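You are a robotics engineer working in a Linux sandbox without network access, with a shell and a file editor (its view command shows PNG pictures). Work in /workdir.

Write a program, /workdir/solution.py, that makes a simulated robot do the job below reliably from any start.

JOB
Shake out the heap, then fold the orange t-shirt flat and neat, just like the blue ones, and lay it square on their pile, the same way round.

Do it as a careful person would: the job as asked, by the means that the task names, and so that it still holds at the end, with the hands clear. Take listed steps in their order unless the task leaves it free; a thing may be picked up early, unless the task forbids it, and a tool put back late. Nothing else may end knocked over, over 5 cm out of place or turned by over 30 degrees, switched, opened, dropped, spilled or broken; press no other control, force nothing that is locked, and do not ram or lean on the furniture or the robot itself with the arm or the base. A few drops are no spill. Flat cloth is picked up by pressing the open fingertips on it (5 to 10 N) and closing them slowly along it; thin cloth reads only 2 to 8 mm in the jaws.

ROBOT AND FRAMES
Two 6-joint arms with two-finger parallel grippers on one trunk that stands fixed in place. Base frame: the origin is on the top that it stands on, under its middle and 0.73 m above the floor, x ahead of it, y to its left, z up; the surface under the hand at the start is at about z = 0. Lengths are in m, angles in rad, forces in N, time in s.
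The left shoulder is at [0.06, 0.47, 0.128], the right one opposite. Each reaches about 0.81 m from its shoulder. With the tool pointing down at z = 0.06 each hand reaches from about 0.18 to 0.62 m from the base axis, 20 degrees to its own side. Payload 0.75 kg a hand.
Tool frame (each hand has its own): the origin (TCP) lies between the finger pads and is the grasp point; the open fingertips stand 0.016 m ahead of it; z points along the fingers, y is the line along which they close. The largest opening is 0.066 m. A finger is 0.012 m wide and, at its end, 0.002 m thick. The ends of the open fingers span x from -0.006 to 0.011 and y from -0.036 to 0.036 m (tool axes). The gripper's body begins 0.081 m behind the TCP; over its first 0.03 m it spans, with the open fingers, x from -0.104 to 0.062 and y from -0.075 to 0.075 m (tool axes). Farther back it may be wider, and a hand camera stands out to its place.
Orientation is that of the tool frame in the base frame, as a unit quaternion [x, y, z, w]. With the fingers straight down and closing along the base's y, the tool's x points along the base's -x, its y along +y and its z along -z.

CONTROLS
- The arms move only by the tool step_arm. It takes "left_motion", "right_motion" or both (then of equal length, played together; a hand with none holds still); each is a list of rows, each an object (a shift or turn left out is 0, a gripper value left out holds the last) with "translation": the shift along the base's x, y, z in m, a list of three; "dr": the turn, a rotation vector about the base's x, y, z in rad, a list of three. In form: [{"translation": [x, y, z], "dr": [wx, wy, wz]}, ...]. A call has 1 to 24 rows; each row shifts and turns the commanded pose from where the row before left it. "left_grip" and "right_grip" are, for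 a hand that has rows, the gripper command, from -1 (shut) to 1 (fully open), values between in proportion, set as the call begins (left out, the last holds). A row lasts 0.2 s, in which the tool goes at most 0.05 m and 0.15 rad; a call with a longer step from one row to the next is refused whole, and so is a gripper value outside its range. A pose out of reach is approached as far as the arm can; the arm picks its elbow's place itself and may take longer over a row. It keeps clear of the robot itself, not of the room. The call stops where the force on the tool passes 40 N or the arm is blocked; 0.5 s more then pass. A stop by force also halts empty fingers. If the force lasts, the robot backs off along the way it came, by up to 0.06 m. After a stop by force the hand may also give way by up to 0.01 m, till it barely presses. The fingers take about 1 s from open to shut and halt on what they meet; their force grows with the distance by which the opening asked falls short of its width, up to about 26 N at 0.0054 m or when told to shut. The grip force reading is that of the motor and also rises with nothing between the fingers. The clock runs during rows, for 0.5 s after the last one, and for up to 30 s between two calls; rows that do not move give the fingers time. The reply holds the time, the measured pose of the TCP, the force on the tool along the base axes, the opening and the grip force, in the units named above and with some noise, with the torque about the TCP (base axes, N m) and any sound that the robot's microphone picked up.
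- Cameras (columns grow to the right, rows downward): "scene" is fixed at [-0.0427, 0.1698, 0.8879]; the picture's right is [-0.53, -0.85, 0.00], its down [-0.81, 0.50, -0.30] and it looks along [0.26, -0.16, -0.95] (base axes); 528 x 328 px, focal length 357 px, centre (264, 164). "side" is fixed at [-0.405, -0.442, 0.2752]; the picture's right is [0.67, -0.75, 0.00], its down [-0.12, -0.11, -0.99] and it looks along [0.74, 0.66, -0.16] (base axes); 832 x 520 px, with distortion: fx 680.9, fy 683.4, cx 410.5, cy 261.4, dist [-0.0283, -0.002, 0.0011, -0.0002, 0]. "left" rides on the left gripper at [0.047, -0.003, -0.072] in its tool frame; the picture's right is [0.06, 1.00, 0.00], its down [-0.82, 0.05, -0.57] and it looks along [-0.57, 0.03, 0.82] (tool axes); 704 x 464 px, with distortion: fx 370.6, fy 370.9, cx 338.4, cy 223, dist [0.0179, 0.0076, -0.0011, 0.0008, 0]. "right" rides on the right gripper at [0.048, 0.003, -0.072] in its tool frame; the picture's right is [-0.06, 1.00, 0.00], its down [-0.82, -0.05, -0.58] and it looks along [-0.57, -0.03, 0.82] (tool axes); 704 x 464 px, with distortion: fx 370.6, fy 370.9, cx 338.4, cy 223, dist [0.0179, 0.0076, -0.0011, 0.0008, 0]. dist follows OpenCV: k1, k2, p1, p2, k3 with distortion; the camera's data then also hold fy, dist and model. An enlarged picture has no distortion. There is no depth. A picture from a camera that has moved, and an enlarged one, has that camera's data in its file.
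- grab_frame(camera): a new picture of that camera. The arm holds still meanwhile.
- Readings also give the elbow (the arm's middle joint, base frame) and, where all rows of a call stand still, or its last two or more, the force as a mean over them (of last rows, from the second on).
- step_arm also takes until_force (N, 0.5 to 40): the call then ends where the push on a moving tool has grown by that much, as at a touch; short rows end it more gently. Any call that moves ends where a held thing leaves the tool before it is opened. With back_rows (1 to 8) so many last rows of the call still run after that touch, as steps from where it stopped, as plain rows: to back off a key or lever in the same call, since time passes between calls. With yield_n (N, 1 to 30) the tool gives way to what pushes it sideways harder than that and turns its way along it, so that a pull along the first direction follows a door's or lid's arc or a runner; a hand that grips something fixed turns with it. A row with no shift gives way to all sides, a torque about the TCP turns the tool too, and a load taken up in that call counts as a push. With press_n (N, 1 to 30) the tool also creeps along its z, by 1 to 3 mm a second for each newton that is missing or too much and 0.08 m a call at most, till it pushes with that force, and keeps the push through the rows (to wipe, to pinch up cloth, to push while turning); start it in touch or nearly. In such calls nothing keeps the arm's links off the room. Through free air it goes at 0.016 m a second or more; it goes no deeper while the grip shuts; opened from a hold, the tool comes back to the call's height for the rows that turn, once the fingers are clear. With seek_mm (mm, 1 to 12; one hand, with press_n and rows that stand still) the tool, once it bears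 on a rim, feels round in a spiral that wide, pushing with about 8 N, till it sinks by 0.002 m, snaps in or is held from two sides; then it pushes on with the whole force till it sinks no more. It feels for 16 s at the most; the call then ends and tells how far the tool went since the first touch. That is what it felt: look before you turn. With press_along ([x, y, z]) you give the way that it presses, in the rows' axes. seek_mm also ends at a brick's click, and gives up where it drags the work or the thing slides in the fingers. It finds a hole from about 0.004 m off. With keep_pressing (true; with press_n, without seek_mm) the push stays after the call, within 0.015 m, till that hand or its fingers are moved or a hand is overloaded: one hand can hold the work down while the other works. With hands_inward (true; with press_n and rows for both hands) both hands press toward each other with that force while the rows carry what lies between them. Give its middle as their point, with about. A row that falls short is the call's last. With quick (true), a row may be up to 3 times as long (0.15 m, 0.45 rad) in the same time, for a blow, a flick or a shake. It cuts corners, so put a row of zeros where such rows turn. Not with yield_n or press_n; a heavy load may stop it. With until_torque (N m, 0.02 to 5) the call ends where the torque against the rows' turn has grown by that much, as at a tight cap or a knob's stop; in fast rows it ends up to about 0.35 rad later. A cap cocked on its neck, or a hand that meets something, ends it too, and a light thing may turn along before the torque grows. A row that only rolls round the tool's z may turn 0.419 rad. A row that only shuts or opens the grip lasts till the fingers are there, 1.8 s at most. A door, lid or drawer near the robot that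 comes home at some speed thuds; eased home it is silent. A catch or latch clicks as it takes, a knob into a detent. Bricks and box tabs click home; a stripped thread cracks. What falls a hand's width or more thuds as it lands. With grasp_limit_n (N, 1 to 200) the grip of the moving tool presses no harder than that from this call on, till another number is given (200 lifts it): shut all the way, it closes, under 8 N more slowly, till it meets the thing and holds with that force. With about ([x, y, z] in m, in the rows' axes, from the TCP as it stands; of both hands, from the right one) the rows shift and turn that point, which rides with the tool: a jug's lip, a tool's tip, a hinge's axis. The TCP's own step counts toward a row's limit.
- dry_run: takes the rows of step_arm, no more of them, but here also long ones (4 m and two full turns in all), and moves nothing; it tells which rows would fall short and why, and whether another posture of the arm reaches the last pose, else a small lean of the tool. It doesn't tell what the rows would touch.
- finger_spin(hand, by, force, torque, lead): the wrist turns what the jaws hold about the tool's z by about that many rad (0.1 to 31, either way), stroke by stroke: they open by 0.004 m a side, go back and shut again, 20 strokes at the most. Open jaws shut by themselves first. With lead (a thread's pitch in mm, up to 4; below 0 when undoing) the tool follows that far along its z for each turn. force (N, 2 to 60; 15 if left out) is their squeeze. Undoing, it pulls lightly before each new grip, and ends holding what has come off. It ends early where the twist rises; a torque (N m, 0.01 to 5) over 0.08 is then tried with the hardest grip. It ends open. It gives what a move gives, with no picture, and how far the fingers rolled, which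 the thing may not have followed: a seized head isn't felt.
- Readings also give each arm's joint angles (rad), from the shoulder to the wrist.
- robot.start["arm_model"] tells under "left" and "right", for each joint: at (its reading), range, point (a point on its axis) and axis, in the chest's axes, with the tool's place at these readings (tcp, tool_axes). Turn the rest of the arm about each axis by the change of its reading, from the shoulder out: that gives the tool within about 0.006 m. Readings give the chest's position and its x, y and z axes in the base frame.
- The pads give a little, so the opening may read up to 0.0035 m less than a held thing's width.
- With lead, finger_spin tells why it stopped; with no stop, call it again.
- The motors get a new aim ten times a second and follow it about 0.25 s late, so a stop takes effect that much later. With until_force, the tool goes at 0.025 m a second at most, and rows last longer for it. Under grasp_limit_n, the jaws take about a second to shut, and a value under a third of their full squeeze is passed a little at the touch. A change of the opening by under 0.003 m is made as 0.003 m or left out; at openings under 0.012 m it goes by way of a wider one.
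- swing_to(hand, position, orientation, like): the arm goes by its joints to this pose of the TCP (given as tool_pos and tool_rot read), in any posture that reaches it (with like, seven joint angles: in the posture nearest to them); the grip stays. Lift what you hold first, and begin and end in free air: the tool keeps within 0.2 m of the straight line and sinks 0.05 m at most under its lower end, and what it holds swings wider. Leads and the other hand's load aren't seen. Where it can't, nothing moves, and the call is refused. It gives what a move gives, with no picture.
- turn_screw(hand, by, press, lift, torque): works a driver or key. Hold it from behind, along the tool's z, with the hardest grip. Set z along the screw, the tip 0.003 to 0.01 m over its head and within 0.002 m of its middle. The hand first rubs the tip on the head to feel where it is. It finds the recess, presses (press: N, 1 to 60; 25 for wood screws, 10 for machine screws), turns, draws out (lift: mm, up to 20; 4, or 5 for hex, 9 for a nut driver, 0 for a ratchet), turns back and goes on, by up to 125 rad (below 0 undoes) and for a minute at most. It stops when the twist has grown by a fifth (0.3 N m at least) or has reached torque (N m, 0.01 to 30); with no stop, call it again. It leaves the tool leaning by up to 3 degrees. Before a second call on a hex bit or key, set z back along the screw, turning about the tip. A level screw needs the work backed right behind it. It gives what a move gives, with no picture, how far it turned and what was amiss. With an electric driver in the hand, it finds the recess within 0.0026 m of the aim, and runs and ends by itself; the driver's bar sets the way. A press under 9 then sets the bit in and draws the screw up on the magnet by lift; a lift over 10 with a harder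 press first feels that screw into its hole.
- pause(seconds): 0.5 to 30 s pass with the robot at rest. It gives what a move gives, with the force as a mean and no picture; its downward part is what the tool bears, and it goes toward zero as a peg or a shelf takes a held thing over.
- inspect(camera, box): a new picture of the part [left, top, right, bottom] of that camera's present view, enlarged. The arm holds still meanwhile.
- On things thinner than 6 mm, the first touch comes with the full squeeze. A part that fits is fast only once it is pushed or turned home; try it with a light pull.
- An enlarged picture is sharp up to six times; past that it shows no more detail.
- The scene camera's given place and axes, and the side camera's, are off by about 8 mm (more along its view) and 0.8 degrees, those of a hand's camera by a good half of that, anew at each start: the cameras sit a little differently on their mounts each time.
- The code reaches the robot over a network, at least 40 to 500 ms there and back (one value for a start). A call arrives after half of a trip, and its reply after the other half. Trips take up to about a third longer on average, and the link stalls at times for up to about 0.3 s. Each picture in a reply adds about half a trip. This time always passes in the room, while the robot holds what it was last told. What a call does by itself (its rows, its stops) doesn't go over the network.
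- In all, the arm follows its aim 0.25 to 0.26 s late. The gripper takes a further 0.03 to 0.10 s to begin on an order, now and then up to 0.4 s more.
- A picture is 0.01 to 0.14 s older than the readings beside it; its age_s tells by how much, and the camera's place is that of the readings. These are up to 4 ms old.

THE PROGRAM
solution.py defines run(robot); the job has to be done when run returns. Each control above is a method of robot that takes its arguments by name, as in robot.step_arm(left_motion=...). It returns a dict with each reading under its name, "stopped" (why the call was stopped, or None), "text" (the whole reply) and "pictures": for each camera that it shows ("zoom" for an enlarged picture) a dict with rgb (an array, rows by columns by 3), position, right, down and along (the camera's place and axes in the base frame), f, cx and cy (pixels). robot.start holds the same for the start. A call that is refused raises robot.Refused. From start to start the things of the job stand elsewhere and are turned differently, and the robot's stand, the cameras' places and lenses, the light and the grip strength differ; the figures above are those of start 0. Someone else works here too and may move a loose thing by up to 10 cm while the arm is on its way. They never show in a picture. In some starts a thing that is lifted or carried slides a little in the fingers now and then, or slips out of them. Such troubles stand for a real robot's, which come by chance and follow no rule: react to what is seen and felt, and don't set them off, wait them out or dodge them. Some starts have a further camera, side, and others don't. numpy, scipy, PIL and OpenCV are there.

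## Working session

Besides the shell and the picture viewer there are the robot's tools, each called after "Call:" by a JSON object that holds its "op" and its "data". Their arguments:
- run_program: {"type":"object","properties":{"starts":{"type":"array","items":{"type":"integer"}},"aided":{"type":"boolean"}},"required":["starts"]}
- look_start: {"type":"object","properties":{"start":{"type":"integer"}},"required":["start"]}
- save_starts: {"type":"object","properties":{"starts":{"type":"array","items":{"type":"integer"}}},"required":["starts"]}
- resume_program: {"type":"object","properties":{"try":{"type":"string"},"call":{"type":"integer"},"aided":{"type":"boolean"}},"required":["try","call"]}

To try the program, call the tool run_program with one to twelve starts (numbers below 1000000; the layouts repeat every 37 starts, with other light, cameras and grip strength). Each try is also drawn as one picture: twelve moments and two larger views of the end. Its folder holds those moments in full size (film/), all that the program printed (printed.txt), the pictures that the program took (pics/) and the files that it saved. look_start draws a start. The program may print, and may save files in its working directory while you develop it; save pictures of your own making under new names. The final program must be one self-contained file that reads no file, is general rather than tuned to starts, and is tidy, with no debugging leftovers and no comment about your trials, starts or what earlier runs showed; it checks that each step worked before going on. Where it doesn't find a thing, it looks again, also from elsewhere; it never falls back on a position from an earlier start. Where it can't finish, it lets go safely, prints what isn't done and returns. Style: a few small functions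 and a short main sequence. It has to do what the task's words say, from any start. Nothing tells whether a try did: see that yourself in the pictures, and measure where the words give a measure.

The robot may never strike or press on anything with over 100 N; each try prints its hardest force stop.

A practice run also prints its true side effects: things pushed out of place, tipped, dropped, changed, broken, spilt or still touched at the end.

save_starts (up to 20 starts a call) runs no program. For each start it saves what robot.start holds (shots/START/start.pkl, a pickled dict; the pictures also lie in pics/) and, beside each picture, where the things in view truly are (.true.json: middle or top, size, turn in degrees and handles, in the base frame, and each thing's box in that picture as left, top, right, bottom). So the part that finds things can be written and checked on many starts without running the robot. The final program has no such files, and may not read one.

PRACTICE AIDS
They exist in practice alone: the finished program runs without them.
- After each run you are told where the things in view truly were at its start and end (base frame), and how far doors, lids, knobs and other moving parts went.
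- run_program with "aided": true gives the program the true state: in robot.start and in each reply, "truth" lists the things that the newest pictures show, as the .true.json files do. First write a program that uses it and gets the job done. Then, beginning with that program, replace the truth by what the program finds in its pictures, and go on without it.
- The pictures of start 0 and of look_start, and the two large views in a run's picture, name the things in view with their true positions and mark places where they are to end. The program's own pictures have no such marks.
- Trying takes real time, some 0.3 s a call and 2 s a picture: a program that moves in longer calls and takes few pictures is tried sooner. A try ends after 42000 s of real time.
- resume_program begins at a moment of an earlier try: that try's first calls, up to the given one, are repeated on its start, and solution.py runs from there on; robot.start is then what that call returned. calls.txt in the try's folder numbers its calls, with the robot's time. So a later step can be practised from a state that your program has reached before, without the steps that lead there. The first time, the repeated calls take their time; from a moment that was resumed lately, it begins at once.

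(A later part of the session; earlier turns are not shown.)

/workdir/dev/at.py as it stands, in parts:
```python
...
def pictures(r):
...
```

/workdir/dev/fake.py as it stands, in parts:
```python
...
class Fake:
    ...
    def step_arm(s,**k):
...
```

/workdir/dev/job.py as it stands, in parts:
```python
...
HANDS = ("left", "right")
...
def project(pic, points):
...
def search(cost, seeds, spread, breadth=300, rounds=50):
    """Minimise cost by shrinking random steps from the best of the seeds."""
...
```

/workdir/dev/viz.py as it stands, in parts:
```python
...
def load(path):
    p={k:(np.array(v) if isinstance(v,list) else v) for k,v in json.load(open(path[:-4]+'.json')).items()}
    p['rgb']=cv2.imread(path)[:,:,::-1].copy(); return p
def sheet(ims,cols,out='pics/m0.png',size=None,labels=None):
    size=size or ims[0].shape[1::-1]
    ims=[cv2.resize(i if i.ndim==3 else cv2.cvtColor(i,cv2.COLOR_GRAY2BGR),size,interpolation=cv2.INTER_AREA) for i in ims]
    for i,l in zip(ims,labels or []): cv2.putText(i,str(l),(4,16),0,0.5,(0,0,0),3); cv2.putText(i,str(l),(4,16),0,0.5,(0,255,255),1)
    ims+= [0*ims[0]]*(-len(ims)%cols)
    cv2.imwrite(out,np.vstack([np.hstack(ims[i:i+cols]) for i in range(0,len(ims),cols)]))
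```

```bash
cd /workdir && dev/keep 047; sed -i 's/|short)/|short|neat)/' dev/dg; dev/dg 047
```

```text
2.1G	keep
== runs/047_start188
SHAKE S0.277 (1.53/3.06) S0.384 (0.74/1.48p) S0.386 (0.69/1.37) S0.386 (0.65/1.3) S0.399 (0.62/1.24p) S0.406 (0.98/1.97) S0.406 (0.59/1.18) SHAKE V0.321 (0.42/1.5) V0.321 (0.42/0.85) [far 3.221, 0.113] 2.01] S0.395 (0.44/0.88p) S0.403 (0.36/0.72) [far 3.153, 0.105] 0.89] 
  #196 w4833 strip [ 0.211 -0.121] -0.03 [0.21 0.499] fill 0.91 
  #221 w5182 pile [0.554 0.249] 45.2 seen [0.562 0.233] 0.841 
  #235 w5371 packet [ 0.248 -0.044] 1.75 [0.216 0.25 ] fill 0.9 
  #250 w5565 packet [ 0.248 -0.043] 1.75 [0.218 0.25 ] fill 0.9 
  #264 w5863 span 0.146 0.167 0.05 
  #266 w5867 short 0.015 
  #292 w6257 result [-0.005 0.037] 0.2 [0.212 0.227] edge 0.047 blue 0.0040 
  #294 w6259 neat out 0.013 fill 1.00 wr 0.029 col 0.051 mid 0.008 
  #302 w6324 result [-0.005 -0.002] 0.09 [0.211 0.231] edge 0.011 blue 0.0000 
  #304 w6326 neat out 0.014 fill 1.01 wr 0.028 col 0.053 mid 0.004 
  #304 w6326 REJECTED the shirt on the pile is not neat 
  #304 w6326     if time.time()-robot.t0>WALL-3000: note('REJECTED',e); raise TimeoutError
  #304 w6326 TimeoutError
== runs/047_start190
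SHAKE S0.304 (0.62/1.23p) S0.384 (0.93/1.85) S0.384 (0.81/1.61) S0.379 (0.51/1.01p) S0.391 (0.33/0.66) [far 3.127, 0.114] 0.93] 
  #110 w3111 strip [ 0.19 -0.121] -0.12 [0.229 0.488] fill 0.86 
  #132 w3507 pile [0.559 0.253] 34.0 seen [0.553 0.241] 0.57 
  #140 w3667 packet [ 0.248 -0.056] 1.7 [0.237 0.244] fill 0.87 
  #155 w3907 packet [ 0.248 -0.059] 1.72 [0.241 0.243] fill 0.86 
  #155 w3907 SETBACK the shirt is not folded to the size of the others SHAKE S0.378 (0.79/1.57p) S0.395 (0.51/1.01) S0.395 (0.5/1.0) 
  #206 w4937     if time.time()-robot.t0>WALL-2000: raise TimeoutError
  #206 w4937 TimeoutError
== runs/047_start191
SHAKE S0.329 (1.22/2.45p) SHAKE S0.278 (1.53/3.06) S0.376 (0.38/0.77p) S0.383 (0.1/0.2) [far 3.15, 0.105] 0.33] 
  #132 w3643 strip [ 0.189 -0.117] 0.03 [0.215 0.486] fill 0.89 
  #154 w3926 pile [0.565 0.221] 42.2 seen [0.576 0.217] 0.67 
  #168 w4176 packet [ 0.233 -0.044] 1.73 [0.229 0.242] fill 0.89 
  #182 w4559 span 0.189 0.16 -0.02 
  #184 w4568 short 0.0 
  #208 w5113 result [0.001 0.046] 0.16 [0.23 0.228] edge 0.054 blue 0.0075 
  #210 w5115 neat out 0.013 fill 0.98 wr 0.032 col 0.045 mid 0.032 
  #210 w5115 REJECTED the shirt on the pile is not neat 
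  #210 w5115     if time.time()-robot.t0>WALL-3000: note('REJECTED',e); raise TimeoutError
  #210 w5115 TimeoutError
== runs/047_start194
SHAKE S0.355 (0.91/1.82) SHAKE S0.372 (2.49/4.97) SHAKE S0.391 (1.5/3.0) S0.358 (0.66/1.32p) S0.391 (0.21/0.73) [far 3.221, 0.095] 1.1] 
  #158 w4947 strip [ 0.194 -0.108] 0.22 [0.214 0.481] fill 0.86 
  #182 w5265 pile [0.423 0.109] 53.9 seen [0.428 0.11 ] 0.951 
  #190 w5394 packet [ 0.189 -0.189] 1.66 [0.208 0.248] fill 0.88 
  #204 w5757 span 0.162 0.163 -0.05 
  #206 w5769 short 0.0 
  #229 w6176 result [0.003 0.036] 0.12 [0.203 0.223] edge 0.045 blue 0.0133 
  #231 w6178 neat out 0.011 fill 1.00 wr 0.013 col 0.027 mid 0.002 
  #239 w6256 result [ 0.001 -0.002] -0.02 [0.199 0.22 ] edge 0.007 blue 0.0075 
  #241 w6258 neat out 0.011 fill 1.00 wr 0.015 col 0.026 mid 0.004 
  #241 w6258 ACCEPTED 
== runs/047_start197
SHAKE S0.363 (0.84/1.68) S0.361 (0.6/1.19p) S0.351 (1.12/2.24) S0.396 (0.87/1.73) SHAKE V0.315 (1.53/3.06) SHAKE S0.392 (0.3/0.61) [far 3.161, 0.101] 0.65] 
  #173 w4247 strip [ 0.2 -0.142] 0.04 [0.208 0.494] fill 0.92 
  #198 w4523 pile [0.497 0.18 ] 35.5 seen [0.497 0.183] 0.68 
  #212 w4751 packet [ 0.209 -0.165] 1.7 [0.21 0.271] fill 0.89 
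  #226 w5063 span 0.147 0.159 -0.02 
  #228 w5072 short 0.0 
  #252 w5579 result [0. 0.004] 0.14 [0.203 0.22 ] edge 0.015 blue 0.0000 
  #254 w5581 neat out 0.012 fill 1.00 wr 0.030 col 0.033 mid 0.019 
  #254 w5581 REJECTED the shirt on the pile is not neat 
  #254 w5581     if time.time()-robot.t0>WALL-3000: note('REJECTED',e); raise TimeoutError
  #254 w5581 TimeoutError
== runs/047_start200
SHAKE SHAKE S0.374 (0.35/0.7) S0.374 (0.32/0.63) [far 3.155, 0.102] 0.63] 
  #88 w2418 strip [ 0.2 -0.127] 0.09 [0.212 0.487] fill 0.89 
  #111 w2753 pile [0.56 0.246] 55.6 seen [0.581 0.253] 0.961 
  #119 w2913 packet [ 0.224 -0.069] 1.69 [0.219 0.259] fill 0.87 
  #133 w3311 span 0.164 0.165 -0.02 
  #135 w3317 short 0.0 
  #162 w3991 result [0.003 0.005] -0.05 [0.223 0.224] edge 0.013 blue 0.0000 
  #164 w3992 neat out 0.012 fill 1.00 wr 0.013 col 0.024 mid 0.009 
  #164 w3992 ACCEPTED 
== runs/047_start203
SHAKE SHAKE S0.398 (0.28/0.56) [far 3.134, 0.108] 0.64] 
  #85 w2145 strip [ 0.204 -0.127] 0.02 [0.217 0.494] fill 0.9 
  #111 w2571 pile [0.555 0.256] 45.5 seen [0.566 0.265] 0.801 
  #125 w2902 packet [ 0.242 -0.035] 1.75 [0.218 0.25 ] fill 0.86 
  #139 w3341 span 0.184 0.17 0.01 
  #141 w3349 short 0.002 
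  #167 w3904 result [0.006 0.019] 0.02 [0.225 0.253] edge 0.033 blue 0.0000 
  #169 w3906 neat out 0.014 fill 0.98 wr 0.031 col 0.028 mid 0.007 
  #169 w3906 REJECTED the shirt on the pile is not neat 
  #169 w3906     if time.time()-robot.t0>WALL-3000: note('REJECTED',e); raise TimeoutError
  #169 w3906 TimeoutError
== runs/047_start207
SHAKE SHAKE S0.362 (1.06/2.12p) S0.386 (0.84/1.68) S0.399 (0.81/1.61p) S0.388 (0.63/1.25) S0.388 (0.68/1.37) S0.379 (0.81/1.62p) SHAKE S0.253 (1.16/2.32) SHAKE S0.395 (0.13/0.27) [far 3.219, 0.099] 1.24] 
  #211 w5104 strip [ 0.2 -0.112] 0.1 [0.211 0.488] fill 0.88 
  #235 w5395 pile [0.542 0.252] 42.8 seen [0.535 0.249] 0.72 
  #254 w5689 packet [ 0.248 -0.059] 1.73 [0.218 0.274] fill 0.87 
  #268 w5903 span 0.165 0.167 0.01 
  #270 w5910 short 0.004 
  #294 w6273 result [-0.003 0.008] 0.14 [0.202 0.228] edge 0.015 blue 0.0000 
  #296 w6275 neat out 0.012 fill 1.00 wr 0.024 col 0.043 mid 0.024 
  #296 w6275 REJECTED the shirt on the pile is not neat 
  #296 w6275     if time.time()-robot.t0>WALL-3000: note('REJECTED',e); raise TimeoutError
  #296 w6275 TimeoutError
== runs/047_start210
SHAKE S0.385 (0.47/0.93) S0.385 
  #43 w1425 SETBACK stopped in row 3 (left hand): the held thing left the tool; the commanded pose is now the measured one SHAKE S0.31 (1.61/3.22) SHAKE V0.321 (0.71/1.42p) S0.388 (0.32/0.64) [far 3.172, 0.102] 0.59] 
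  #160 w4374 strip [ 0.186 -0.136] 0.03 [0.206 0.496] fill 0.92 
  #183 w4675 pile [0.492 0.192] 44.6 seen [0.496 0.209] 0.76 
  #191 w4825 packet [ 0.204 -0.145] 1.73 [0.209 0.265] fill 0.89 
  #205 w5151 span 0.147 0.161 -0.04 
  #207 w5165 short 0.0 
  #231 w5716 result [ 0.005 -0.006] 0.01 [0.206 0.223] edge 0.009 blue 0.0000 
  #233 w5718 neat out 0.007 fill 1.01 wr 0.025 col 0.037 mid 0.006 
  #233 w5718 ACCEPTED 
== runs/047_start216
SHAKE V0.361 (1.11/2.22) SHAKE SHAKE S0.386 (0.58/1.16p) S0.397 (0.44/0.88) S0.397 (0.72/1.5) S0.403 (0.41/0.81p) S0.397 (0.63/1.27) S0.397 (0.35/0.69) [far 3.167, 0.113] 0.32] [far 3.179, 0.105] 0.5] 
  #205 w5296 strip [ 0.187 -0.114] 0.09 [0.208 0.496] fill 0.9 
  #233 w5629 pile [0.449 0.132] 30.7 seen [0.423 0.109] 0.56 
  #241 w5738 packet [ 0.16 -0.161] 1.66 [0.209 0.251] fill 0.88 
  #259 w5977 span 0.145 0.171 -0.01 
  #261 w5982 short 0.0 
  #290 w6402 result [-0.013 -0.001] -0.21 [0.203 0.232] edge 0.026 blue 0.0040 
  #292 w6403 neat out 0.013 fill 0.99 wr 0.028 col 0.037 mid 0.017 
  #300 w6473 result [-0.006 -0.001] -0.21 [0.206 0.226] edge 0.017 blue 0.0008 
  #302 w6474 neat out 0.011 fill 1.00 wr 0.028 col 0.033 mid 0.017 
  #302 w6474 ACCEPTED 
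== runs/047_start219
SHAKE S0.38 (1.3/2.6p) S0.375 (0.33/0.66) [far 3.147, 0.104] 0.81] 
  #73 w2018 SETBACK an arm fell short of its aim S0.371 (0.71/1.42) S0.378 (0.9/1.8p) S0.374 (0.9/1.8) S0.374 (0.53/1.05) S0.388 (1.24/2.49p) S0.37 (0.16/0.33) [far 3.153, 0.1] 0.53] 
  #170 w4381 strip [ 0.216 -0.129] 0.2 [0.204 0.475] fill 0.9 
  #193 w4791 pile [0.563 0.255] 35.8 seen [0.572 0.273] 0.6 
  #212 w5122 packet [ 0.277 -0.061] 1.55 [0.235 0.245] fill 0.84 
  #226 w5437 span 0.179 0.163 0.04 
  #228 w5447 short 0.019 
  #250 w5941 SETBACK stopped in row 6 (right hand): the force on the tool passed its limit at 40 N (the readings are from after the stop); the comma 
  #253 w6082     if time.time()-robot.t0>WALL-2000: raise TimeoutError
  #253 w6082 TimeoutError
== runs/047_start220
SHAKE S0.313 (1.43/2.86) SHAKE S0.266 (2.07/4.15p) SHAKE V0.32 (1.01/2.02) S0.345 (1.14/2.38p) V0.296 (0.52/1.04) S0.373 (0.32/0.65p) S0.395 (0.1/0.19) [far 3.136, 0.124] 0.26] SHAKE 
  #185 w5041     if time.time()-robot.t0>WALL-2000: raise TimeoutError
  #185 w5041 TimeoutError
```

```bash
cd /workdir && timeout 300 python3 dev/res.py '047*' 6 300; for r in 194 216; do echo $r; grep -B1 BLUE runs/047_start$r/log.txt | grep -v "^--" | cut -c1-100 | grep BLUE | tr -s ' ' | tr '\n' ';'; echo;  awk '/ w=/{n=$1} /BLUE/{printf "%s ", n}' runs/047_start$r/log.txt; echo; done
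```

```text
194
 BLUE [[0.425, 0.111, 0.043], 56.0]; BLUE [[0.41, 0.09, 0.059], 57.0]; BLUE [[0.4, 0.065, 0.074], 50.0]; BLUE [[0.405, 0.061, 0.064], 51.0]; BLUE [[0.404, 0.061, 0.059], 53.0]; BLUE [[0.404, 0.061, 0.058], 53.0]; BLUE [[0.409, 0.068, 0.043], 53.0];
 192 193 194 196 197 198 
216
 BLUE [[0.422, 0.11, 0.043], 41.0]; BLUE [[0.415, 0.114, 0.043], 34.0]; BLUE [[0.417, 0.115, 0.043], 32.0]; BLUE [[0.457, 0.133, 0.043], 33.0];
 62 114 131 
```

View /workdir/pics/m0.png

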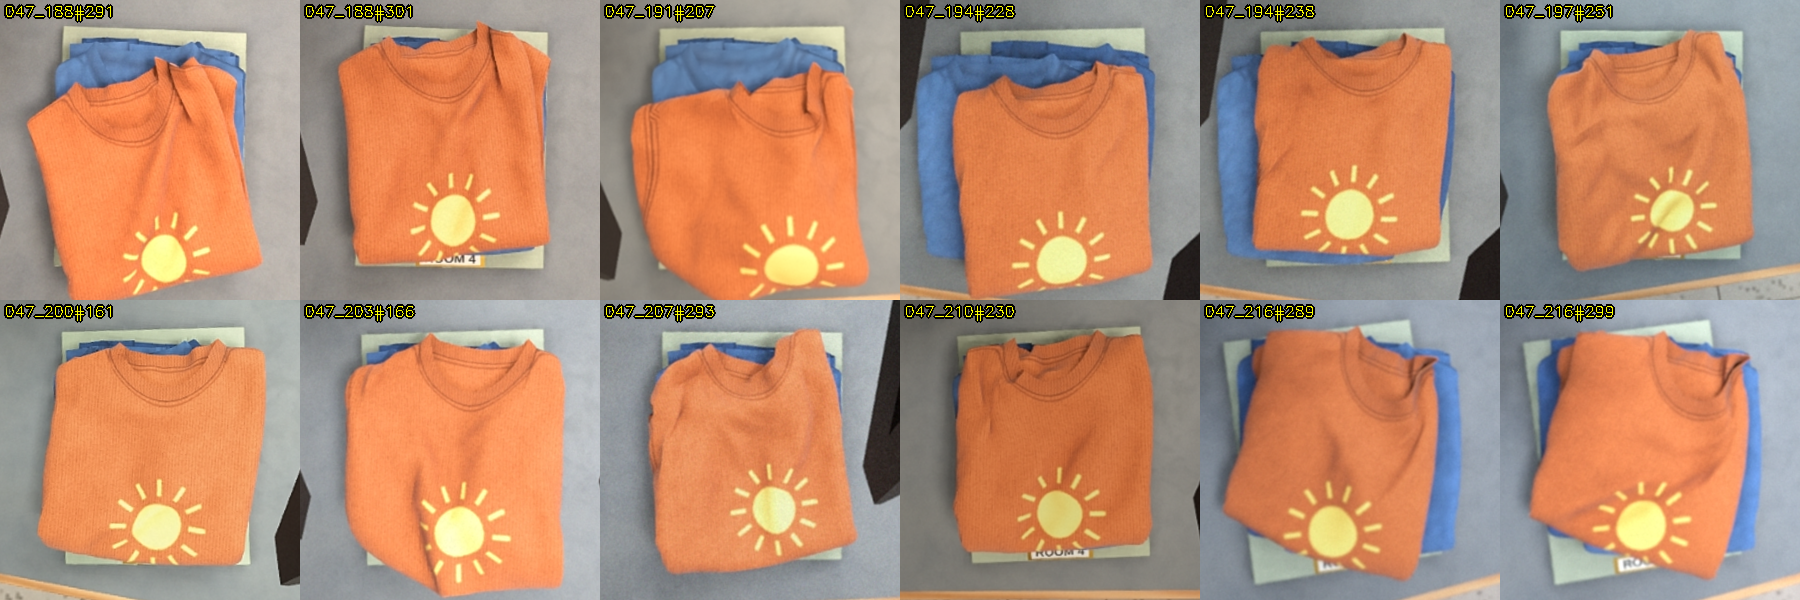

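```bash
cd /workdir && cat > dev/lg2 <<'E'
#!/bin/bash
awk -v a=$2 -v b=$3 '/ w=/{n=$1} n>=a&&n<=b' /workdir/runs/${1/_/_start}/log.txt | grep -v "TRUTH\|grab_frame" | sed 's/step_arm //; s/_grip//g; s/ w=[0-9]*//; s/ t=[0-9.]*//; s/left=/l=/g; s/right=/r=/g; s/out of reach, approached as far as the arm can/OOR/g; s/quick=True/Q/; s/\(0\.[0-9][0-9][0-9]\)[0-9]\([],]\)/\1\2/g; s/, /,/g' | cut -c1-${4:-250}
E
chmod +x dev/lg2; dev/lg2 047_194 190 227; echo; dev/lg2 047_191 184 206; echo; dev/lg2 047_219 236 253
```

```text
packet [ 0.189 -0.189] 1.66 [0.208 0.248] fill 0.88
191 l=15 r=15 l=0.52 r=0.52 Q L[0.280,-0.018,0.083] F[1.8,-1.2,3.7] q=2.8 n=0 g=0.0497 R[0.250,-0.359,0.087] F[2.3,-0.6,5.0] q=-0.9 n=0 g=0.0496
192 l=1 r=1 L[0.257,-0.051,0.065] F[-7.0,10.7,4.4] q=2.8 n=0 g=0.0497 R[0.255,-0.320,0.069] F[1.9,-1.7,4.9] q=-1.0 n=0 g=0.0496
   BLUE [[0.41,0.09,0.059],57.0]
193 l=7 r=7 press_n=6 L[0.256,-0.057,0.033] F[-3.0,2.5,9.8] q=2.8 n=0 g=0.0497 R[0.255,-0.318,0.028] F[-2.5,-9.5,23.0] q=-1.2 n=0 g=0.048
   BLUE [[0.4,0.065,0.074],50.0]
194 l=9 r=9 press_n=3 L[0.260,-0.082,0.029] F[-6.7,13.7,7.3] q=2.8 n=0 g=0.0494 R[0.254,-0.290,0.028] F[3.9,-8.8,4.5] q=-1.2 n=0 g=0.0493
   BLUE [[0.405,0.061,0.064],51.0]
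196 l=6 r=6 press_n=3 L[0.255,-0.096,0.029] F[-4.9,15.7,7.0] q=2.8 n=0 g=0.0495 R[0.251,-0.277,0.028] F[-4.9,-9.7,5.4] q=-1.2 n=0 g=0.049
   BLUE [[0.404,0.061,0.059],53.0]
   BLUE [[0.404,0.061,0.058],53.0]
finger left 28 [-0.011  0.007] [-0.017  0.003]
198 l=6 r=6 press_n=3 L[0.250,-0.102,0.029] F[13.1,-1.7,7.2] q=2.8 n=0 g=0.0492 R[0.249,-0.259,0.027] F[-5.8,-16.4,9.2] q=-1.0 n=0 g=0.049
   BLUE [[0.409,0.068,0.043],53.0]
201 l=5 r=5 l=-1.0 r=-1.0 L[0.231,-0.107,0.027] F[-1.5,2.5,2.3] q=2.8 n=33 g=0.0089 R[0.248,-0.257,0.027] F[-3.4,-3.5,0.1] q=-1.0 n=13 g=0.0068
202 l=8 r=8 L[0.205,-0.102,0.074] F[6.2,-12.2,-5.0] q=2.5 n=33 g=0.0087 R[0.229,-0.264,0.099] F[3.4,1.6,3.9] q=-1.2 n=13 g=0.0068
203 l=1 r=1 L[0.204,-0.094,0.074] F[8.4,-14.0,-5.8] q=2.5 n=34 g=0.0087 R[0.229,-0.274,0.099] F[1.9,3.5,4.0] q=-1.2 n=13 g=0.0068
204 l=20 press_n=5 L[0.205,-0.087,0.076] F[8.0,-14.8,-5.7] q=2.5 n=33 g=0.0087
span 0.162 0.163 -0.05
short 0.0
207 l=14 r=14 L[0.212,-0.1,0.276] F[-5.0,12.2,-7.6] q=2.6 n=34 g=0.0083 R[0.197,-0.275,0.262] F[0.7,-2.8,-7.3] q=-2.1 n=11 g=0.0062
210 l=12 r=12 L[0.541,0.114,0.273] F[-2.6,-0.7,2.2] q=1.3 n=32 g=0.008 R[0.448,-0.033,0.259] F[-7.8,-7.5,-1.5] q=-1.4 n=11 g=0.006
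213 l=10 r=10 L[0.546,0.118,0.240] F[17.8,-5.9,-1.0] q=-0.1 n=32 g=0.0078 R[0.449,-0.032,0.260] F[-8.4,-6.1,-2.5] q=-2.9 n=33 g=0.005
216 l=10 r=10 L[0.568,0.098,0.257] F[-15.6,6.3,-5.9] q=1.2 n=31 g=0.0076 R[0.473,-0.048,0.251] F[-7.1,-5.2,-2.0] q=-1.7 n=33 g=0.0048
217 l=2 r=2 L[0.574,0.102,0.263] F[-21.0,6.5,-6.7] q=1.2 n=31 g=0.0076 R[0.480,-0.046,0.251] F[-9.8,-6.1,-3.1] q=-1.7 n=33 g=0.0048
220 l=11 r=11 L[0.423,0.205,0.101] F[2.8,-1.7,2.6] q=-0.9 n=31 g=0.0075 R[0.334,0.051,0.1] F[-3.9,-12.5,0.9] q=-1.2 n=33 g=0.0047
221 l=2 r=2 L[0.428,0.215,0.088] F[-8.2,0.1,3.7] q=-0.9 n=31 g=0.0075 R[0.336,0.061,0.099] F[-5.4,-13.5,-0.7] q=-1.2 n=33 g=0.0047
224 l=2 r=2 L[0.428,0.216,0.105] F[-0.4,-1.2,-6.9] q=-0.8 n=31 g=0.0075 R[0.336,0.061,0.102] F[-0.6,-4.3,-7.6] q=-1.3 n=33 g=0.0047
225 l=7 r=7 l=-0.18 r=-0.18 L[0.431,0.289,0.136] F[6.0,-1.1,-6.3] q=-0.8 n=0 g=0.0265 R[0.299,0.005,0.141] F[5.5,10.5,-1.4] q=-1.2 n=0 g=0.0267
226 l=15 r=15 l=-0.18 r=-0.18 Q L[0.288,0.413,0.203] F[9.3,-1.0,2.7] q=0.0 n=0 g=0.0265 R[0.286,-0.420,0.207] F[3.4,1.3,4.4] q=-0.0 n=0 g=0.0267
227 l=9 l=1.0 Q L[0.399,0.152,0.433] F[-10.1,7.2,-12.4] q=2.7 n=0 g=0.0655

short 0.0
185 l=14 r=14 L[0.284,0.059,0.275] F[-6.0,6.1,-5.3] q=2.1 n=25 g=0.0083 R[0.262,-0.145,0.254] F[0.7,-1.0,-6.7] q=-2.2 n=4 g=0.0046
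188 l=12 r=12 L[0.694,0.209,0.259] F[-12.2,1.1,-0.1] q=1.2 n=24 g=0.0083 R[0.558,0.068,0.247] F[-13.3,-14.6,-3.0] q=-0.4 n=4 g=0.0046
191 l=15 r=15 L[0.700,0.215,0.246] F[-19.1,3.1,2.2] q=-0.1 n=24 g=0.0079 R[0.558,0.067,0.252] F[-10.7,-13.0,-3.9] q=-2.3 n=4 g=0.0043
194 l=15 r=15 L[0.719,0.184,0.215] F[2.3,-1.2,-5.2] q=1.2 n=24 g=0.0079 R[0.578,0.048,0.234] F[10.2,8.2,3.0] q=-0.6 n=4 g=0.0043
195 l=2 r=2 L[0.717,0.188,0.239] F[-0.6,-1.4,-5.8] q=1.3 n=24 g=0.0079 R[0.578,0.048,0.240] F[-7.3,-7.4,-6.1] q=-0.6 n=4 g=0.0043
196 l=2 r=2 L[0.715,0.190,0.250] F[1.4,-0.9,-7.5] q=1.3 n=24 g=0.0079 R[0.578,0.048,0.251] F[-10.0,-9.6,-5.5] q=-0.5 n=4 g=0.0043
199 l=12 r=12 L[0.608,0.321,0.094] F[-7.4,-0.8,2.6] q=-0.3 n=24 g=0.0079 R[0.463,0.169,0.088] F[-11.6,-17.4,1.5] q=-1.6 n=4 g=0.0043
200 l=2 r=2 L[0.607,0.326,0.090] F[4.1,-0.6,1.3] q=-0.4 n=24 g=0.0079 R[0.464,0.177,0.095] F[-13.8,-21.8,0.3] q=-1.6 n=4 g=0.0043
203 l=2 r=2 L[0.605,0.327,0.093] F[2.4,-0.8,-5.9] q=-0.3 n=24 g=0.0079 R[0.461,0.178,0.090] F[12.1,18.7,-1.3] q=-1.6 n=4 g=0.0043
204 l=7 r=7 l=-0.18 r=-0.18 L[0.615,0.402,0.121] F[2.2,0.2,-6.1] q=-0.4 n=0 g=0.0271 R[0.423,0.118,0.121] F[8.8,16.2,-2.8] q=-1.6 n=0 g=0.0274
205 l=15 r=15 l=-0.18 r=-0.18 Q L[0.295,0.415,0.201] F[8.5,-1.3,2.8] q=-0.0 n=0 g=0.0271 R[0.296,-0.419,0.201] F[8.8,1.5,3.4] q=-0.0 n=0 g=0.0274
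206 l=10 l=1.0 Q L[0.542,0.250,0.436] F[-14.4,4.5,-13.0] q=2.7 n=0 g=0.066

238 l=14 r=14 L[0.703,0.197,0.214] F[-5.5,-0.3,-6.9] q=1.0 n=22 g=0.0074 R[0.571,0.083,0.221] F[21.7,20.3,0.6] q=-0.6 n=15 g=0.0064
239 l=2 r=2 L[0.703,0.196,0.238] F[-12.9,-2.9,-7.1] q=1.1 n=23 g=0.0074 R[0.567,0.080,0.240] F[8.9,5.8,-4.2] q=-0.5 n=15 g=0.0064
240 l=2 r=2 L[0.703,0.199,0.255] F[-16.4,-3.7,-7.6] q=1.2 n=23 g=0.0074 R[0.561,0.084,0.263] F[4.4,0.6,-4.5] q=-0.4 n=15 g=0.0064
241 l=2 r=2 L[0.703,0.202,0.260] F[-24.1,-3.3,-7.3] q=1.2 n=23 g=0.0074 R[0.562,0.085,0.259] F[21.6,19.5,4.1] q=-0.4 n=14 g=0.0064
242 l=2 r=2 L[0.703,0.202,0.262] F[-5.2,-6.4,0.8] q=1.1 n=23 g=0.0077 R[0.562,0.085,0.252] F[23.1,22.3,3.6] q=-0.4 n=15 g=0.0067
245 l=12 r=12 L[0.598,0.342,0.109] F[-24.1,-7.4,0.3] q=-0.3 n=22 g=0.007 R[0.458,0.200,0.112] F[-7.5,-15.2,1.2] q=-1.6 n=15 g=0.0064
246 l=2 r=2 L[0.602,0.342,0.109] F[-29.4,-8.1,0.3] q=-0.3 n=22 g=0.007 R[0.455,0.211,0.110] F[-7.2,-20.3,1.7] q=-1.5 n=14 g=0.0064
249 r=2 R[0.452,0.212,0.100] F[15.2,18.1,0.8] q=-1.5 n=14 g=0.0064
250 r=7 r=-0.18 R[0.428,0.197,0.069] F[-10.6,-17.7,2.6] q=-1.5 n=0 g=0.0266 !! stopped in row 6 (right hand): the force on the tool passed its limit at 40 N (the readings are from after the stop); the commanded pose is now the measured one
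SETBACK stopped in row 6 (right hand): the force on the tool passed its limit at 40 N (the readings are from after the stop); the commanded pose is now the measured one
251 r=15 r=0.06 Q R[0.293,-0.411,0.198] F[9.0,2.5,2.1] q=0.0 n=0 g=0.0346
252 l=21 L[0.221,0.115,0.152] F[1.3,-2.3,4.3] q=-0.0 n=22 g=0.007
253 l=9 l=0.06 Q L[0.292,0.426,0.201] F[8.7,-1.7,4.6] q=-0.0 n=0 g=0.0352
EXC                        ~~~~~~~~~~~~~~~~~~~~~^^^^^^^^^^^^^
  File "solution.py",line 810,in spread_and_fold_sides
    taken = turns < 5 and take_side(arms,table,site)
                          ~~~~~~~~~^^^^^^^^^^^^^^^^^^^
  File "solution.py",line 1195,in take_side
    if time.time()-robot.t0>WALL-2000: raise TimeoutError
                                       ^^^^^^^^^^^^^^^^^^
TimeoutError
```

```bash
cd /workdir && dev/lg2 047_216 56 62; echo; dev/lg2 047_216 108 114; echo; dev/lg2 047_216 124 131; grep "stopped" runs/047_start216/log.txt | cut -c1-250; dev/lg2 047_219 66 73; for r in 188 191 194 203 200; do echo $r; grep -n "grab_frame" runs/047_start$r/log.txt | grep side | tail -11 | awk '{printf "%s ", $1}' | sed 's/[0-9]*://g; s/camera=//g'; echo; done
```

```text
sight left [0.225 0.039] [-0.002 -0.004] 0.032
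57 l=1 L[0.219,0.034,0.054] F[-0.2,-3.2,3.6] q=-0.0 n=0 g=0.0403
58 l=7 press_n=6 L[0.219,0.032,0.020] F[-0.5,2.4,10.6] q=-0.0 n=0 g=0.0401
59 l=5 l=-1.0 press_n=6 L[0.218,0.033,0.020] F[-0.9,1.2,8.2] q=-0.0 n=24 g=0.004
span 0.428
60 l=7 r=7 Q L[0.377,0.114,0.423] F[-8.6,8.7,-14.7] q=-0.9 n=24 g=0.0038 R[0.302,-0.326,0.425] F[-8.1,-3.6,-13.8] q=-0.8 n=7 g=0.0034
61 l=5 r=5 Q L[0.438,0.094,0.441] F[-9.6,9.1,-12.2] q=-1.0 n=24 g=0.0038 R[0.367,-0.340,0.449] F[-9.6,-2.8,-14.2] q=-1.0 n=7 g=0.0034
62 l=17 r=17 L[0.101,0.168,0.048] F[1.8,-3.5,2.5] q=-0.4 n=24 g=0.0038 R[0.034,-0.269,0.050] F[2.0,0.9,6.2] q=-0.3 n=7 g=0.0034
   BLUE [[0.415,0.114,0.043],34.0]

sight right [ 0.332 -0.164] [ 0.004 -0.022] 0.072
109 l=1 r=1 L[0.274,0.228,0.056] F[0.3,-0.6,4.6] q=-0.6 n=0 g=0.0355 R[0.337,-0.186,0.058] F[2.8,1.0,4.8] q=-0.9 n=0 g=0.0353
110 l=7 r=7 press_n=6 L[0.275,0.226,0.019] F[0.8,-0.7,11.2] q=-0.6 n=0 g=0.0355 R[0.339,-0.184,0.019] F[1.2,1.4,13.1] q=-0.9 n=0 g=0.0355
111 l=5 r=5 l=-1.0 r=-1.0 press_n=6 L[0.274,0.226,0.019] F[2.3,-2.3,10.0] q=-0.6 n=3 g=0.008 R[0.338,-0.184,0.018] F[2.5,3.3,9.3] q=-0.9 n=23 g=0.0019
hold False 0.397
112 l=7 r=7 Q L[0.346,0.259,0.488] F[-6.8,3.1,-13.5] q=-0.7 n=21 g=0.0036 R[0.440,-0.168,0.477] F[-10.7,-9.4,-17.3] q=-1.1 n=24 g=0.0017
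113 l=9 r=9 Q L[0.412,0.272,0.516] F[-8.3,4.1,-13.1] q=-0.9 n=21 g=0.0034 R[0.506,-0.155,0.499] F[-12.0,-8.4,-14.8] q=-1.2 n=24 g=0.0017
114 l=19 r=19 L[0.016,0.186,0.053] F[1.4,-1.4,4.7] q=-0.2 n=20 g=0.0034 R[0.111,-0.232,0.053] F[1.1,2.1,5.6] q=-0.4 n=24 g=0.0017
   BLUE [[0.417,0.115,0.043],32.0]

sight left [0.254 0.23 ] [-0.008 -0.004] 0.019
sight right [ 0.334 -0.158] [ 0.012 -0.018] 0.045
126 l=1 r=1 L[0.240,0.231,0.058] F[-0.4,-0.2,4.8] q=-0.5 n=0 g=0.0353 R[0.344,-0.179,0.058] F[1.5,2.4,4.7] q=-1.0 n=0 g=0.0347
127 l=7 r=7 press_n=6 L[0.241,0.230,0.018] F[0.5,-0.6,12.4] q=-0.5 n=0 g=0.0353 R[0.346,-0.177,0.019] F[0.9,3.5,12.9] q=-1.0 n=1 g=0.0349
128 l=5 r=5 l=-1.0 r=-1.0 press_n=6 L[0.241,0.230,0.018] F[0.4,-1.3,8.0] q=-0.5 n=6 g=0.0055 R[0.346,-0.178,0.018] F[-2.0,-2.0,8.9] q=-1.0 n=7 g=0.0038
hold False 0.403
129 l=8 r=8 Q L[0.344,0.266,0.486] F[-7.8,2.6,-15.5] q=-0.8 n=5 g=0.0048 R[0.446,-0.173,0.477] F[-10.1,-6.6,-14.3] q=-1.1 n=6 g=0.0034
130 l=9 r=9 Q L[0.414,0.274,0.506] F[6.2,-4.4,10.5] q=-0.9 n=3 g=0.0046 R[0.512,-0.159,0.501] F[-6.1,-1.9,-4.3] q=-1.2 n=6 g=0.0034
131 l=19 r=19 L[0.010,0.191,0.053] F[1.7,-1.5,4.5] q=-0.2 n=4 g=0.0044 R[0.118,-0.234,0.052] F[1.5,1.8,5.8] q=-0.4 n=6 g=0.0034
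   BLUE [[0.457,0.133,0.043],33.0]
244 step_arm left=7 right=7 press_n=6 w=5744 t=439.5 L[0.2337, -0.0401, 0.0397] F[1.5, 0.1, 3.7] q=2.7 n=0 g=0.0487 R[0.2265, -0.3016, 0.0385] F[-0.5, -1.8, 2.0] q=-1.1 n=0 g=0.0481 !! stopped in row 5 (right hand): the force on the tool passed its l
247 step_arm left=9 right=9 press_n=3 w=5749 t=444.7 L[0.2436, -0.0516, 0.0403] F[6.0, -8.0, -0.9] q=2.7 n=0 g=0.0489 R[0.2325, -0.2936, 0.0382] F[-1.3, 3.0, 0.2] q=-1.0 n=0 g=0.0473 !! stopped in row 5 (right hand): the force on the tool passed its 
252 step_arm left=13 right=13 press_n=3 w=5803 t=450.4 L[0.2485, -0.0807, 0.0405] F[3.4, -4.4, 1.2] q=2.7 n=0 g=0.0493 R[0.226, -0.2509, 0.0378] F[-2.4, 0.7, 2.4] q=-1.0 n=0 g=0.0479 !! stopped in row 5 (right hand): the force on the tool passed its 
66 l=5 r=5 l=-1.0 r=-1.0 press_n=6 L[0.304,0.226,0.017] F[-2.3,-0.1,8.5] q=-0.5 n=33 g=0.0029 R[0.402,-0.094,0.018] F[-0.6,-0.7,8.3] q=-1.1 n=33 g=0.0022
67 l=10 r=10 L[0.187,0.210,0.034] F[1.8,-1.9,4.2] q=0.6 n=33 g=0.0029 R[0.137,-0.111,0.035] F[-0.1,1.9,5.0] q=0.5 n=33 g=0.0022
crease 1 0.101 [-0.043  0.116] {'left': np.float64(0.008),'right': np.float64(0.019)}
69 l=3 r=3 L[0.176,0.212,0.034] F[0.5,-1.9,5.0] q=0.6 n=33 g=0.0029 R[0.105,-0.115,0.034] F[1.1,-2.0,4.0] q=0.5 n=33 g=0.0022
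crease 1 0.101 [-0.02   0.103] {'left': np.float64(-0.001),'right': np.float64(0.004)}
71 l=3 r=3 L[0.176,0.211,0.033] F[-1.6,-2.6,5.1] q=0.6 n=33 g=0.0029 R[0.099,-0.118,0.034] F[-0.1,-2.9,2.9] q=0.5 n=33 g=0.0022
crease 1 0.101 [-0.011  0.101] {'left': np.float64(-0.002),'right': np.float64(0.0)}
73 l=11 r=11 l=0.06 r=0.06 Q L[0.162,0.215,0.033] F[0.9,-1.8,-5.1] q=0.6 n=0 g=0.0349 R[0.097,-0.117,0.034] F[2.0,-4.4,1.6] q=0.5 n=0 g=0.0352 !! right hand OOR: row 3 (row 3: the arm would meet the robot's body; short by 0.019 m and 0.0 rad)
SETBACK an arm fell short of its aim
188
244 259 265 268 271 274 281 285 293 303 
191
177 183 186 189 192 197 201 209 
194
199 205 208 211 214 218 222 230 240 242 
203
134 140 143 146 149 156 160 168 
200
128 134 137 140 143 150 155 163 165 
```

```bash
cd /workdir && cat > dev/fg <<'E'
#!/bin/bash
for d in /workdir/runs/$1*; do grep -h "^finger\|^packet\|^span 0.1\|left=5 right=5 left_grip=-1.0 right_grip=-1.0 w\|^result" $d/log.txt | sed 's/fill.*//; s/packet \[[^]]*\]/P/; s/finger \(.\)[a-z]* [0-9]* \(\[[^]]*\]\).*/\1\2/; s/.*step_arm.* g=\([0-9.]*\) R.* g=\([0-9.]*\).*/G \1 \2/; s/result \(\[[^]]*\] [-0-9.]*\).*/=> \1/' | tr '\n' ' ' | sed "s/^/${d#*start}: /; s/  */ /g"; echo; done | grep -v '^$'
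E
chmod +x dev/fg; dev/fg 047; timeout 200 python3 dev/at.py 7 280 0.19 047_188:260,259,265,268,274,281,285 047_191:178,177,183,186,192,197,201 047_194:200,199,205,208,214,218,222 047_203:135,134,140,143,149,156,160 047_200:129,128,134,137,143,150,155
```

```text
188: P 1.75 [0.216 0.25 ] l[0.003 0.014] l[ 0. -0.] G 0.0098 0.0024 P 1.75 [0.218 0.25 ] l[-0.002 0. ] l[ 0.002 -0. ] G 0.0096 0.0053 span 0.146 0.167 0.05 => [-0.005 0.037] 0.2 => [-0.005 -0.002] 0.09 
190: P 1.7 [0.237 0.244] l[-0.004 0.002] l[-0.001 0. ] G 0.0075 0.0024 P 1.72 [0.241 0.243] 
191: P 1.73 [0.229 0.242] l[0.006 0.018] l[-0.001 -0.001] r[-0. -0.008] G 0.0083 0.005 span 0.189 0.16 -0.02 => [0.001 0.046] 0.16 
194: P 1.66 [0.208 0.248] l[-0.011 0.007] G 0.0089 0.0068 span 0.162 0.163 -0.05 => [0.003 0.036] 0.12 => [ 0.001 -0.002] -0.02 
197: P 1.7 [0.21 0.271] r[-0.015 -0.013] l[-0.011 -0.004] r[-0. 0.001] G 0.0064 0.0112 span 0.147 0.159 -0.02 => [0. 0.004] 0.14 
200: P 1.69 [0.219 0.259] l[-0.019 -0.004] r[-0.002 0.003] G 0.0067 0.008 span 0.164 0.165 -0.02 => [0.003 0.005] -0.05 
203: P 1.75 [0.218 0.25 ] l[-0.021 -0.005] G 0.0072 0.0051 span 0.184 0.17 0.01 => [0.006 0.019] 0.02 
207: P 1.73 [0.218 0.274] l[-0.003 -0.006] r[-0.003 -0.018] l[-0.001 0.002] r[-0. 0.001] G 0.0064 0.0102 span 0.165 0.167 0.01 => [-0.003 0.008] 0.14 
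210: P 1.73 [0.209 0.265] r[-0.004 -0.007] l[-0.014 -0.013] r[-0.001 0.001] G 0.0062 0.0092 span 0.147 0.161 -0.04 => [ 0.005 -0.006] 0.01 
216: P 1.66 [0.209 0.251] l[0.015 0.011] l[0.003 0.001] r[0.02 0.021] G 0.0071 0.0092 span 0.145 0.171 -0.01 => [-0.013 -0.001] -0.21 => [-0.006 -0.001] -0.21 
219: P 1.55 [0.235 0.245] r[ 0.019 -0.019] l[-0.01 -0.01] r[-0.003 0.001] G 0.0074 0.0067 span 0.179 0.163 0.04 
```

View /workdir/pics/m0.png

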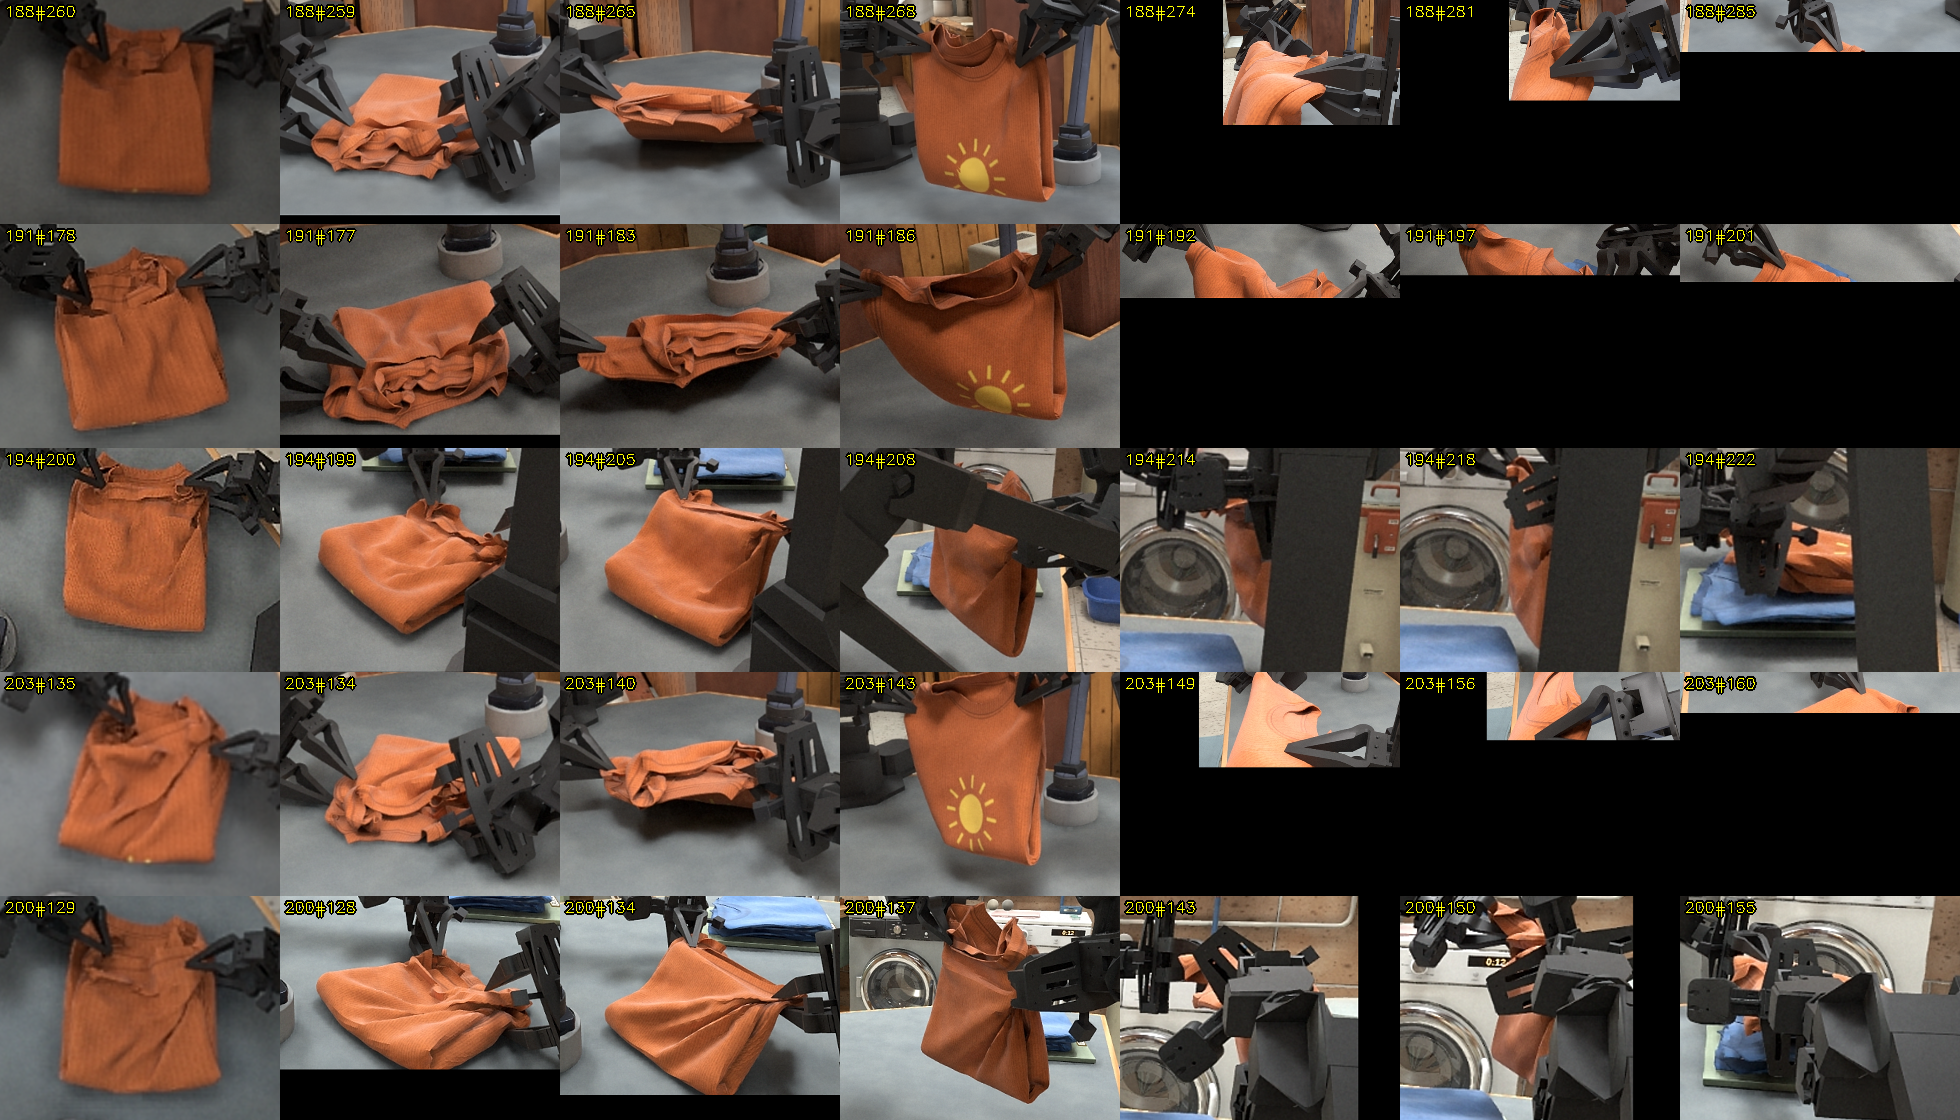

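```bash
cd /workdir && cat dev/fing.py; cat dev/stage.py
```

```text
"""fing.py GLOB: scene maps at the finger spotting, with the read fingertips"""
import sys,re,glob,json; sys.path.insert(0,'/workdir/dev')
import viz
from at import pictures
from job import *
ims=[];L=[]
for r in sorted(glob.glob('/workdir/runs/'+sys.argv[1])):
    name=r.split('/')[-1]; P=pictures(name); st=0
    for l in open(r+'/log.txt'):
        if l.startswith('packet'): st=1; mid=np.array(re.search(r'\[(.*?)\]',l)[1].split(),float)
        if 'step_arm' in l: T=[np.array(json.loads(p)) for p in re.findall(r' [LR](\[.*?\]) F',l)]
        m=re.match(r'(\d+) grab_frame camera=scene',l)
        if m and st in(1,2):
            pic=viz.load(P[int(m[1])][0]); W=400
            a,b=np.meshgrid(np.linspace(-.17,.17,W),np.linspace(-.17,.17,W)); xy=mid+np.dstack([-b,-a])
            uv=project(pic,np.dstack([xy,np.full(a.shape,0.04)])).astype('f4')-0.5
            o=cv2.remap(pic['rgb'][:,:,::-1].copy(),uv[...,0],uv[...,1],cv2.INTER_CUBIC)
            for t in T: cv2.circle(o,tuple(int(W/2-W/.34*v) for v in (t[:2]-mid)[::-1]),3,(0,255,0),-1)
            ims.append(o[:260]); L.append(name[4:]+'#'+m[1]); st+=1
viz.sheet(ims,4,'/workdir/pics/m0.png',labels=L)
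"""stage.py GLOB: strip, packet, scoop and first survey of each landing, one to a column"""
import sys,re,glob,json; sys.path.insert(0,'/workdir/dev')
import viz
from at import pictures
from job import *
W=int(sys.argv[2]) if len(sys.argv)>2 else 200
def crop(f,mid,ang,z,hw,hl):
    pic=viz.load(f); a,b=np.meshgrid(np.linspace(-hw,hw,W),np.linspace(-hl,hl,int(W*hl/hw))); xy=mid+turned(np.dstack([a,-b]),ang)
    uv=project(pic,np.dstack([xy,np.full(a.shape,z)])).astype('f4')-0.5
    return cv2.remap(pic['rgb'][:,:,::-1].copy(),uv[...,0],uv[...,1],cv2.INTER_CUBIC)
cols=[]
for r in sorted(sum([glob.glob('/workdir/runs/'+g) for g in sys.argv[1].split(',')],[])):
    name=r.split('/')[-1]; P=pictures(name); col=[]; last={}
    for l in open(r+'/log.txt'):
        m=re.match(r'(\d+) grab_frame camera=(\w+)',l)
        if m: last[m[2]]=P[int(m[1])][0]
        if l.startswith('fit') and 'far' in l: left=np.cos(json.loads(re.search(r'\[.*?\]',l)[0])[2])>0
        m=re.match(r'(strip|packet) \[(.*?)\] (\S+)',l)
        if m:
            mid,ang=np.array(m[2].split(),float),float(m[3])+np.pi*left
            col=[crop(last['scene'],mid,ang,0.01,0.15,0.27)] if m[1]=='strip' else col[:1]+[crop(last['scene'],mid,ang,0.01,0.15,0.15)]
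        m=re.match(r'pile .* seen \[(.*?)\] (\S+)',l)
        if m: seen=np.array(m[1].split(),float),float(m[2])
        if l.startswith('result') and len(col)==2:
            o=np.vstack(col+[crop(last['left'],*seen,0.068,0.15,0.15)]); cv2.putText(o,name[9:],(2,16),0,0.6,(0,255,255),2); cols.append(o); col=[]
cv2.imwrite('/workdir/pics/m0.png',np.hstack(cols))
```

```bash
cd /workdir && cat > dev/fing.py <<'E'
"""fing.py GLOB: packet (z=0.015), second spotting and the last picture (z=0.044), with the read TCPs and the aimed line"""
import sys,re,glob,json; sys.path.insert(0,'/workdir/dev')
import viz
from at import pictures
from job import *
ims=[];L=[]
for r in sorted(sum([glob.glob('/workdir/runs/'+g) for g in sys.argv[1].split(',')],[])):
    name=r.split('/')[-1]; P=pictures(name); st=9; off={h:np.zeros(2) for h in HANDS}
    def add(n,z,T=()):
        pic=viz.load(P[n][0]); W=320
        a,b=np.meshgrid(np.linspace(-.17,.17,W),np.linspace(-.16,.18,W)); xy=mid+np.dstack([-b,-a])
        uv=project(pic,np.dstack([xy,np.full(a.shape,z)])).astype('f4')-0.5
        o=cv2.remap(pic['rgb'][:,:,::-1].copy(),uv[...,0],uv[...,1],cv2.INTER_CUBIC)
        for t,h in zip(T,HANDS): cv2.circle(o,tuple(int(c-W/.34*v) for c,v in zip((W/2,W*.16/.34),(t[:2]-off[h]-mid)[::-1])),2,(0,255,0),-1)
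        ims.append(o[:170]); L.append(name[9:]+'#%d'%n)
    for l in open(r+'/log.txt'):
        m=re.match(r'(sight|finger) (\w+) .*\[(.*?)\]',l)
        if m: off[m[2]]=np.array(m[3].split(),float)
        if l.startswith('strip'): kept=None
        if l.startswith('blue') and kept is None: kept=off['left']
        if l.startswith('pile'): off['left']=kept
        if l.startswith('packet'): st=1; mid=np.array(re.search(r'\[(.*?)\]',l)[1].split(),float); add(n,0.015); L[-1]+=' %s'%(100*off['right']).round(1)
        if 'step_arm' in l: T=[np.array(json.loads(p)) for p in re.findall(r' [LR](\[.*?\]) F',l)]
        m=re.match(r'(\d+) grab_frame camera=scene',l)
        if m:
            n=int(m[1])
            if st in(2,3): add(n,0.044,T)
            st+=1
viz.sheet(ims,6,'/workdir/pics/m0.png',labels=L)
E
timeout 200 python3 dev/fing.py '047*'
```

```text
(no output)
```

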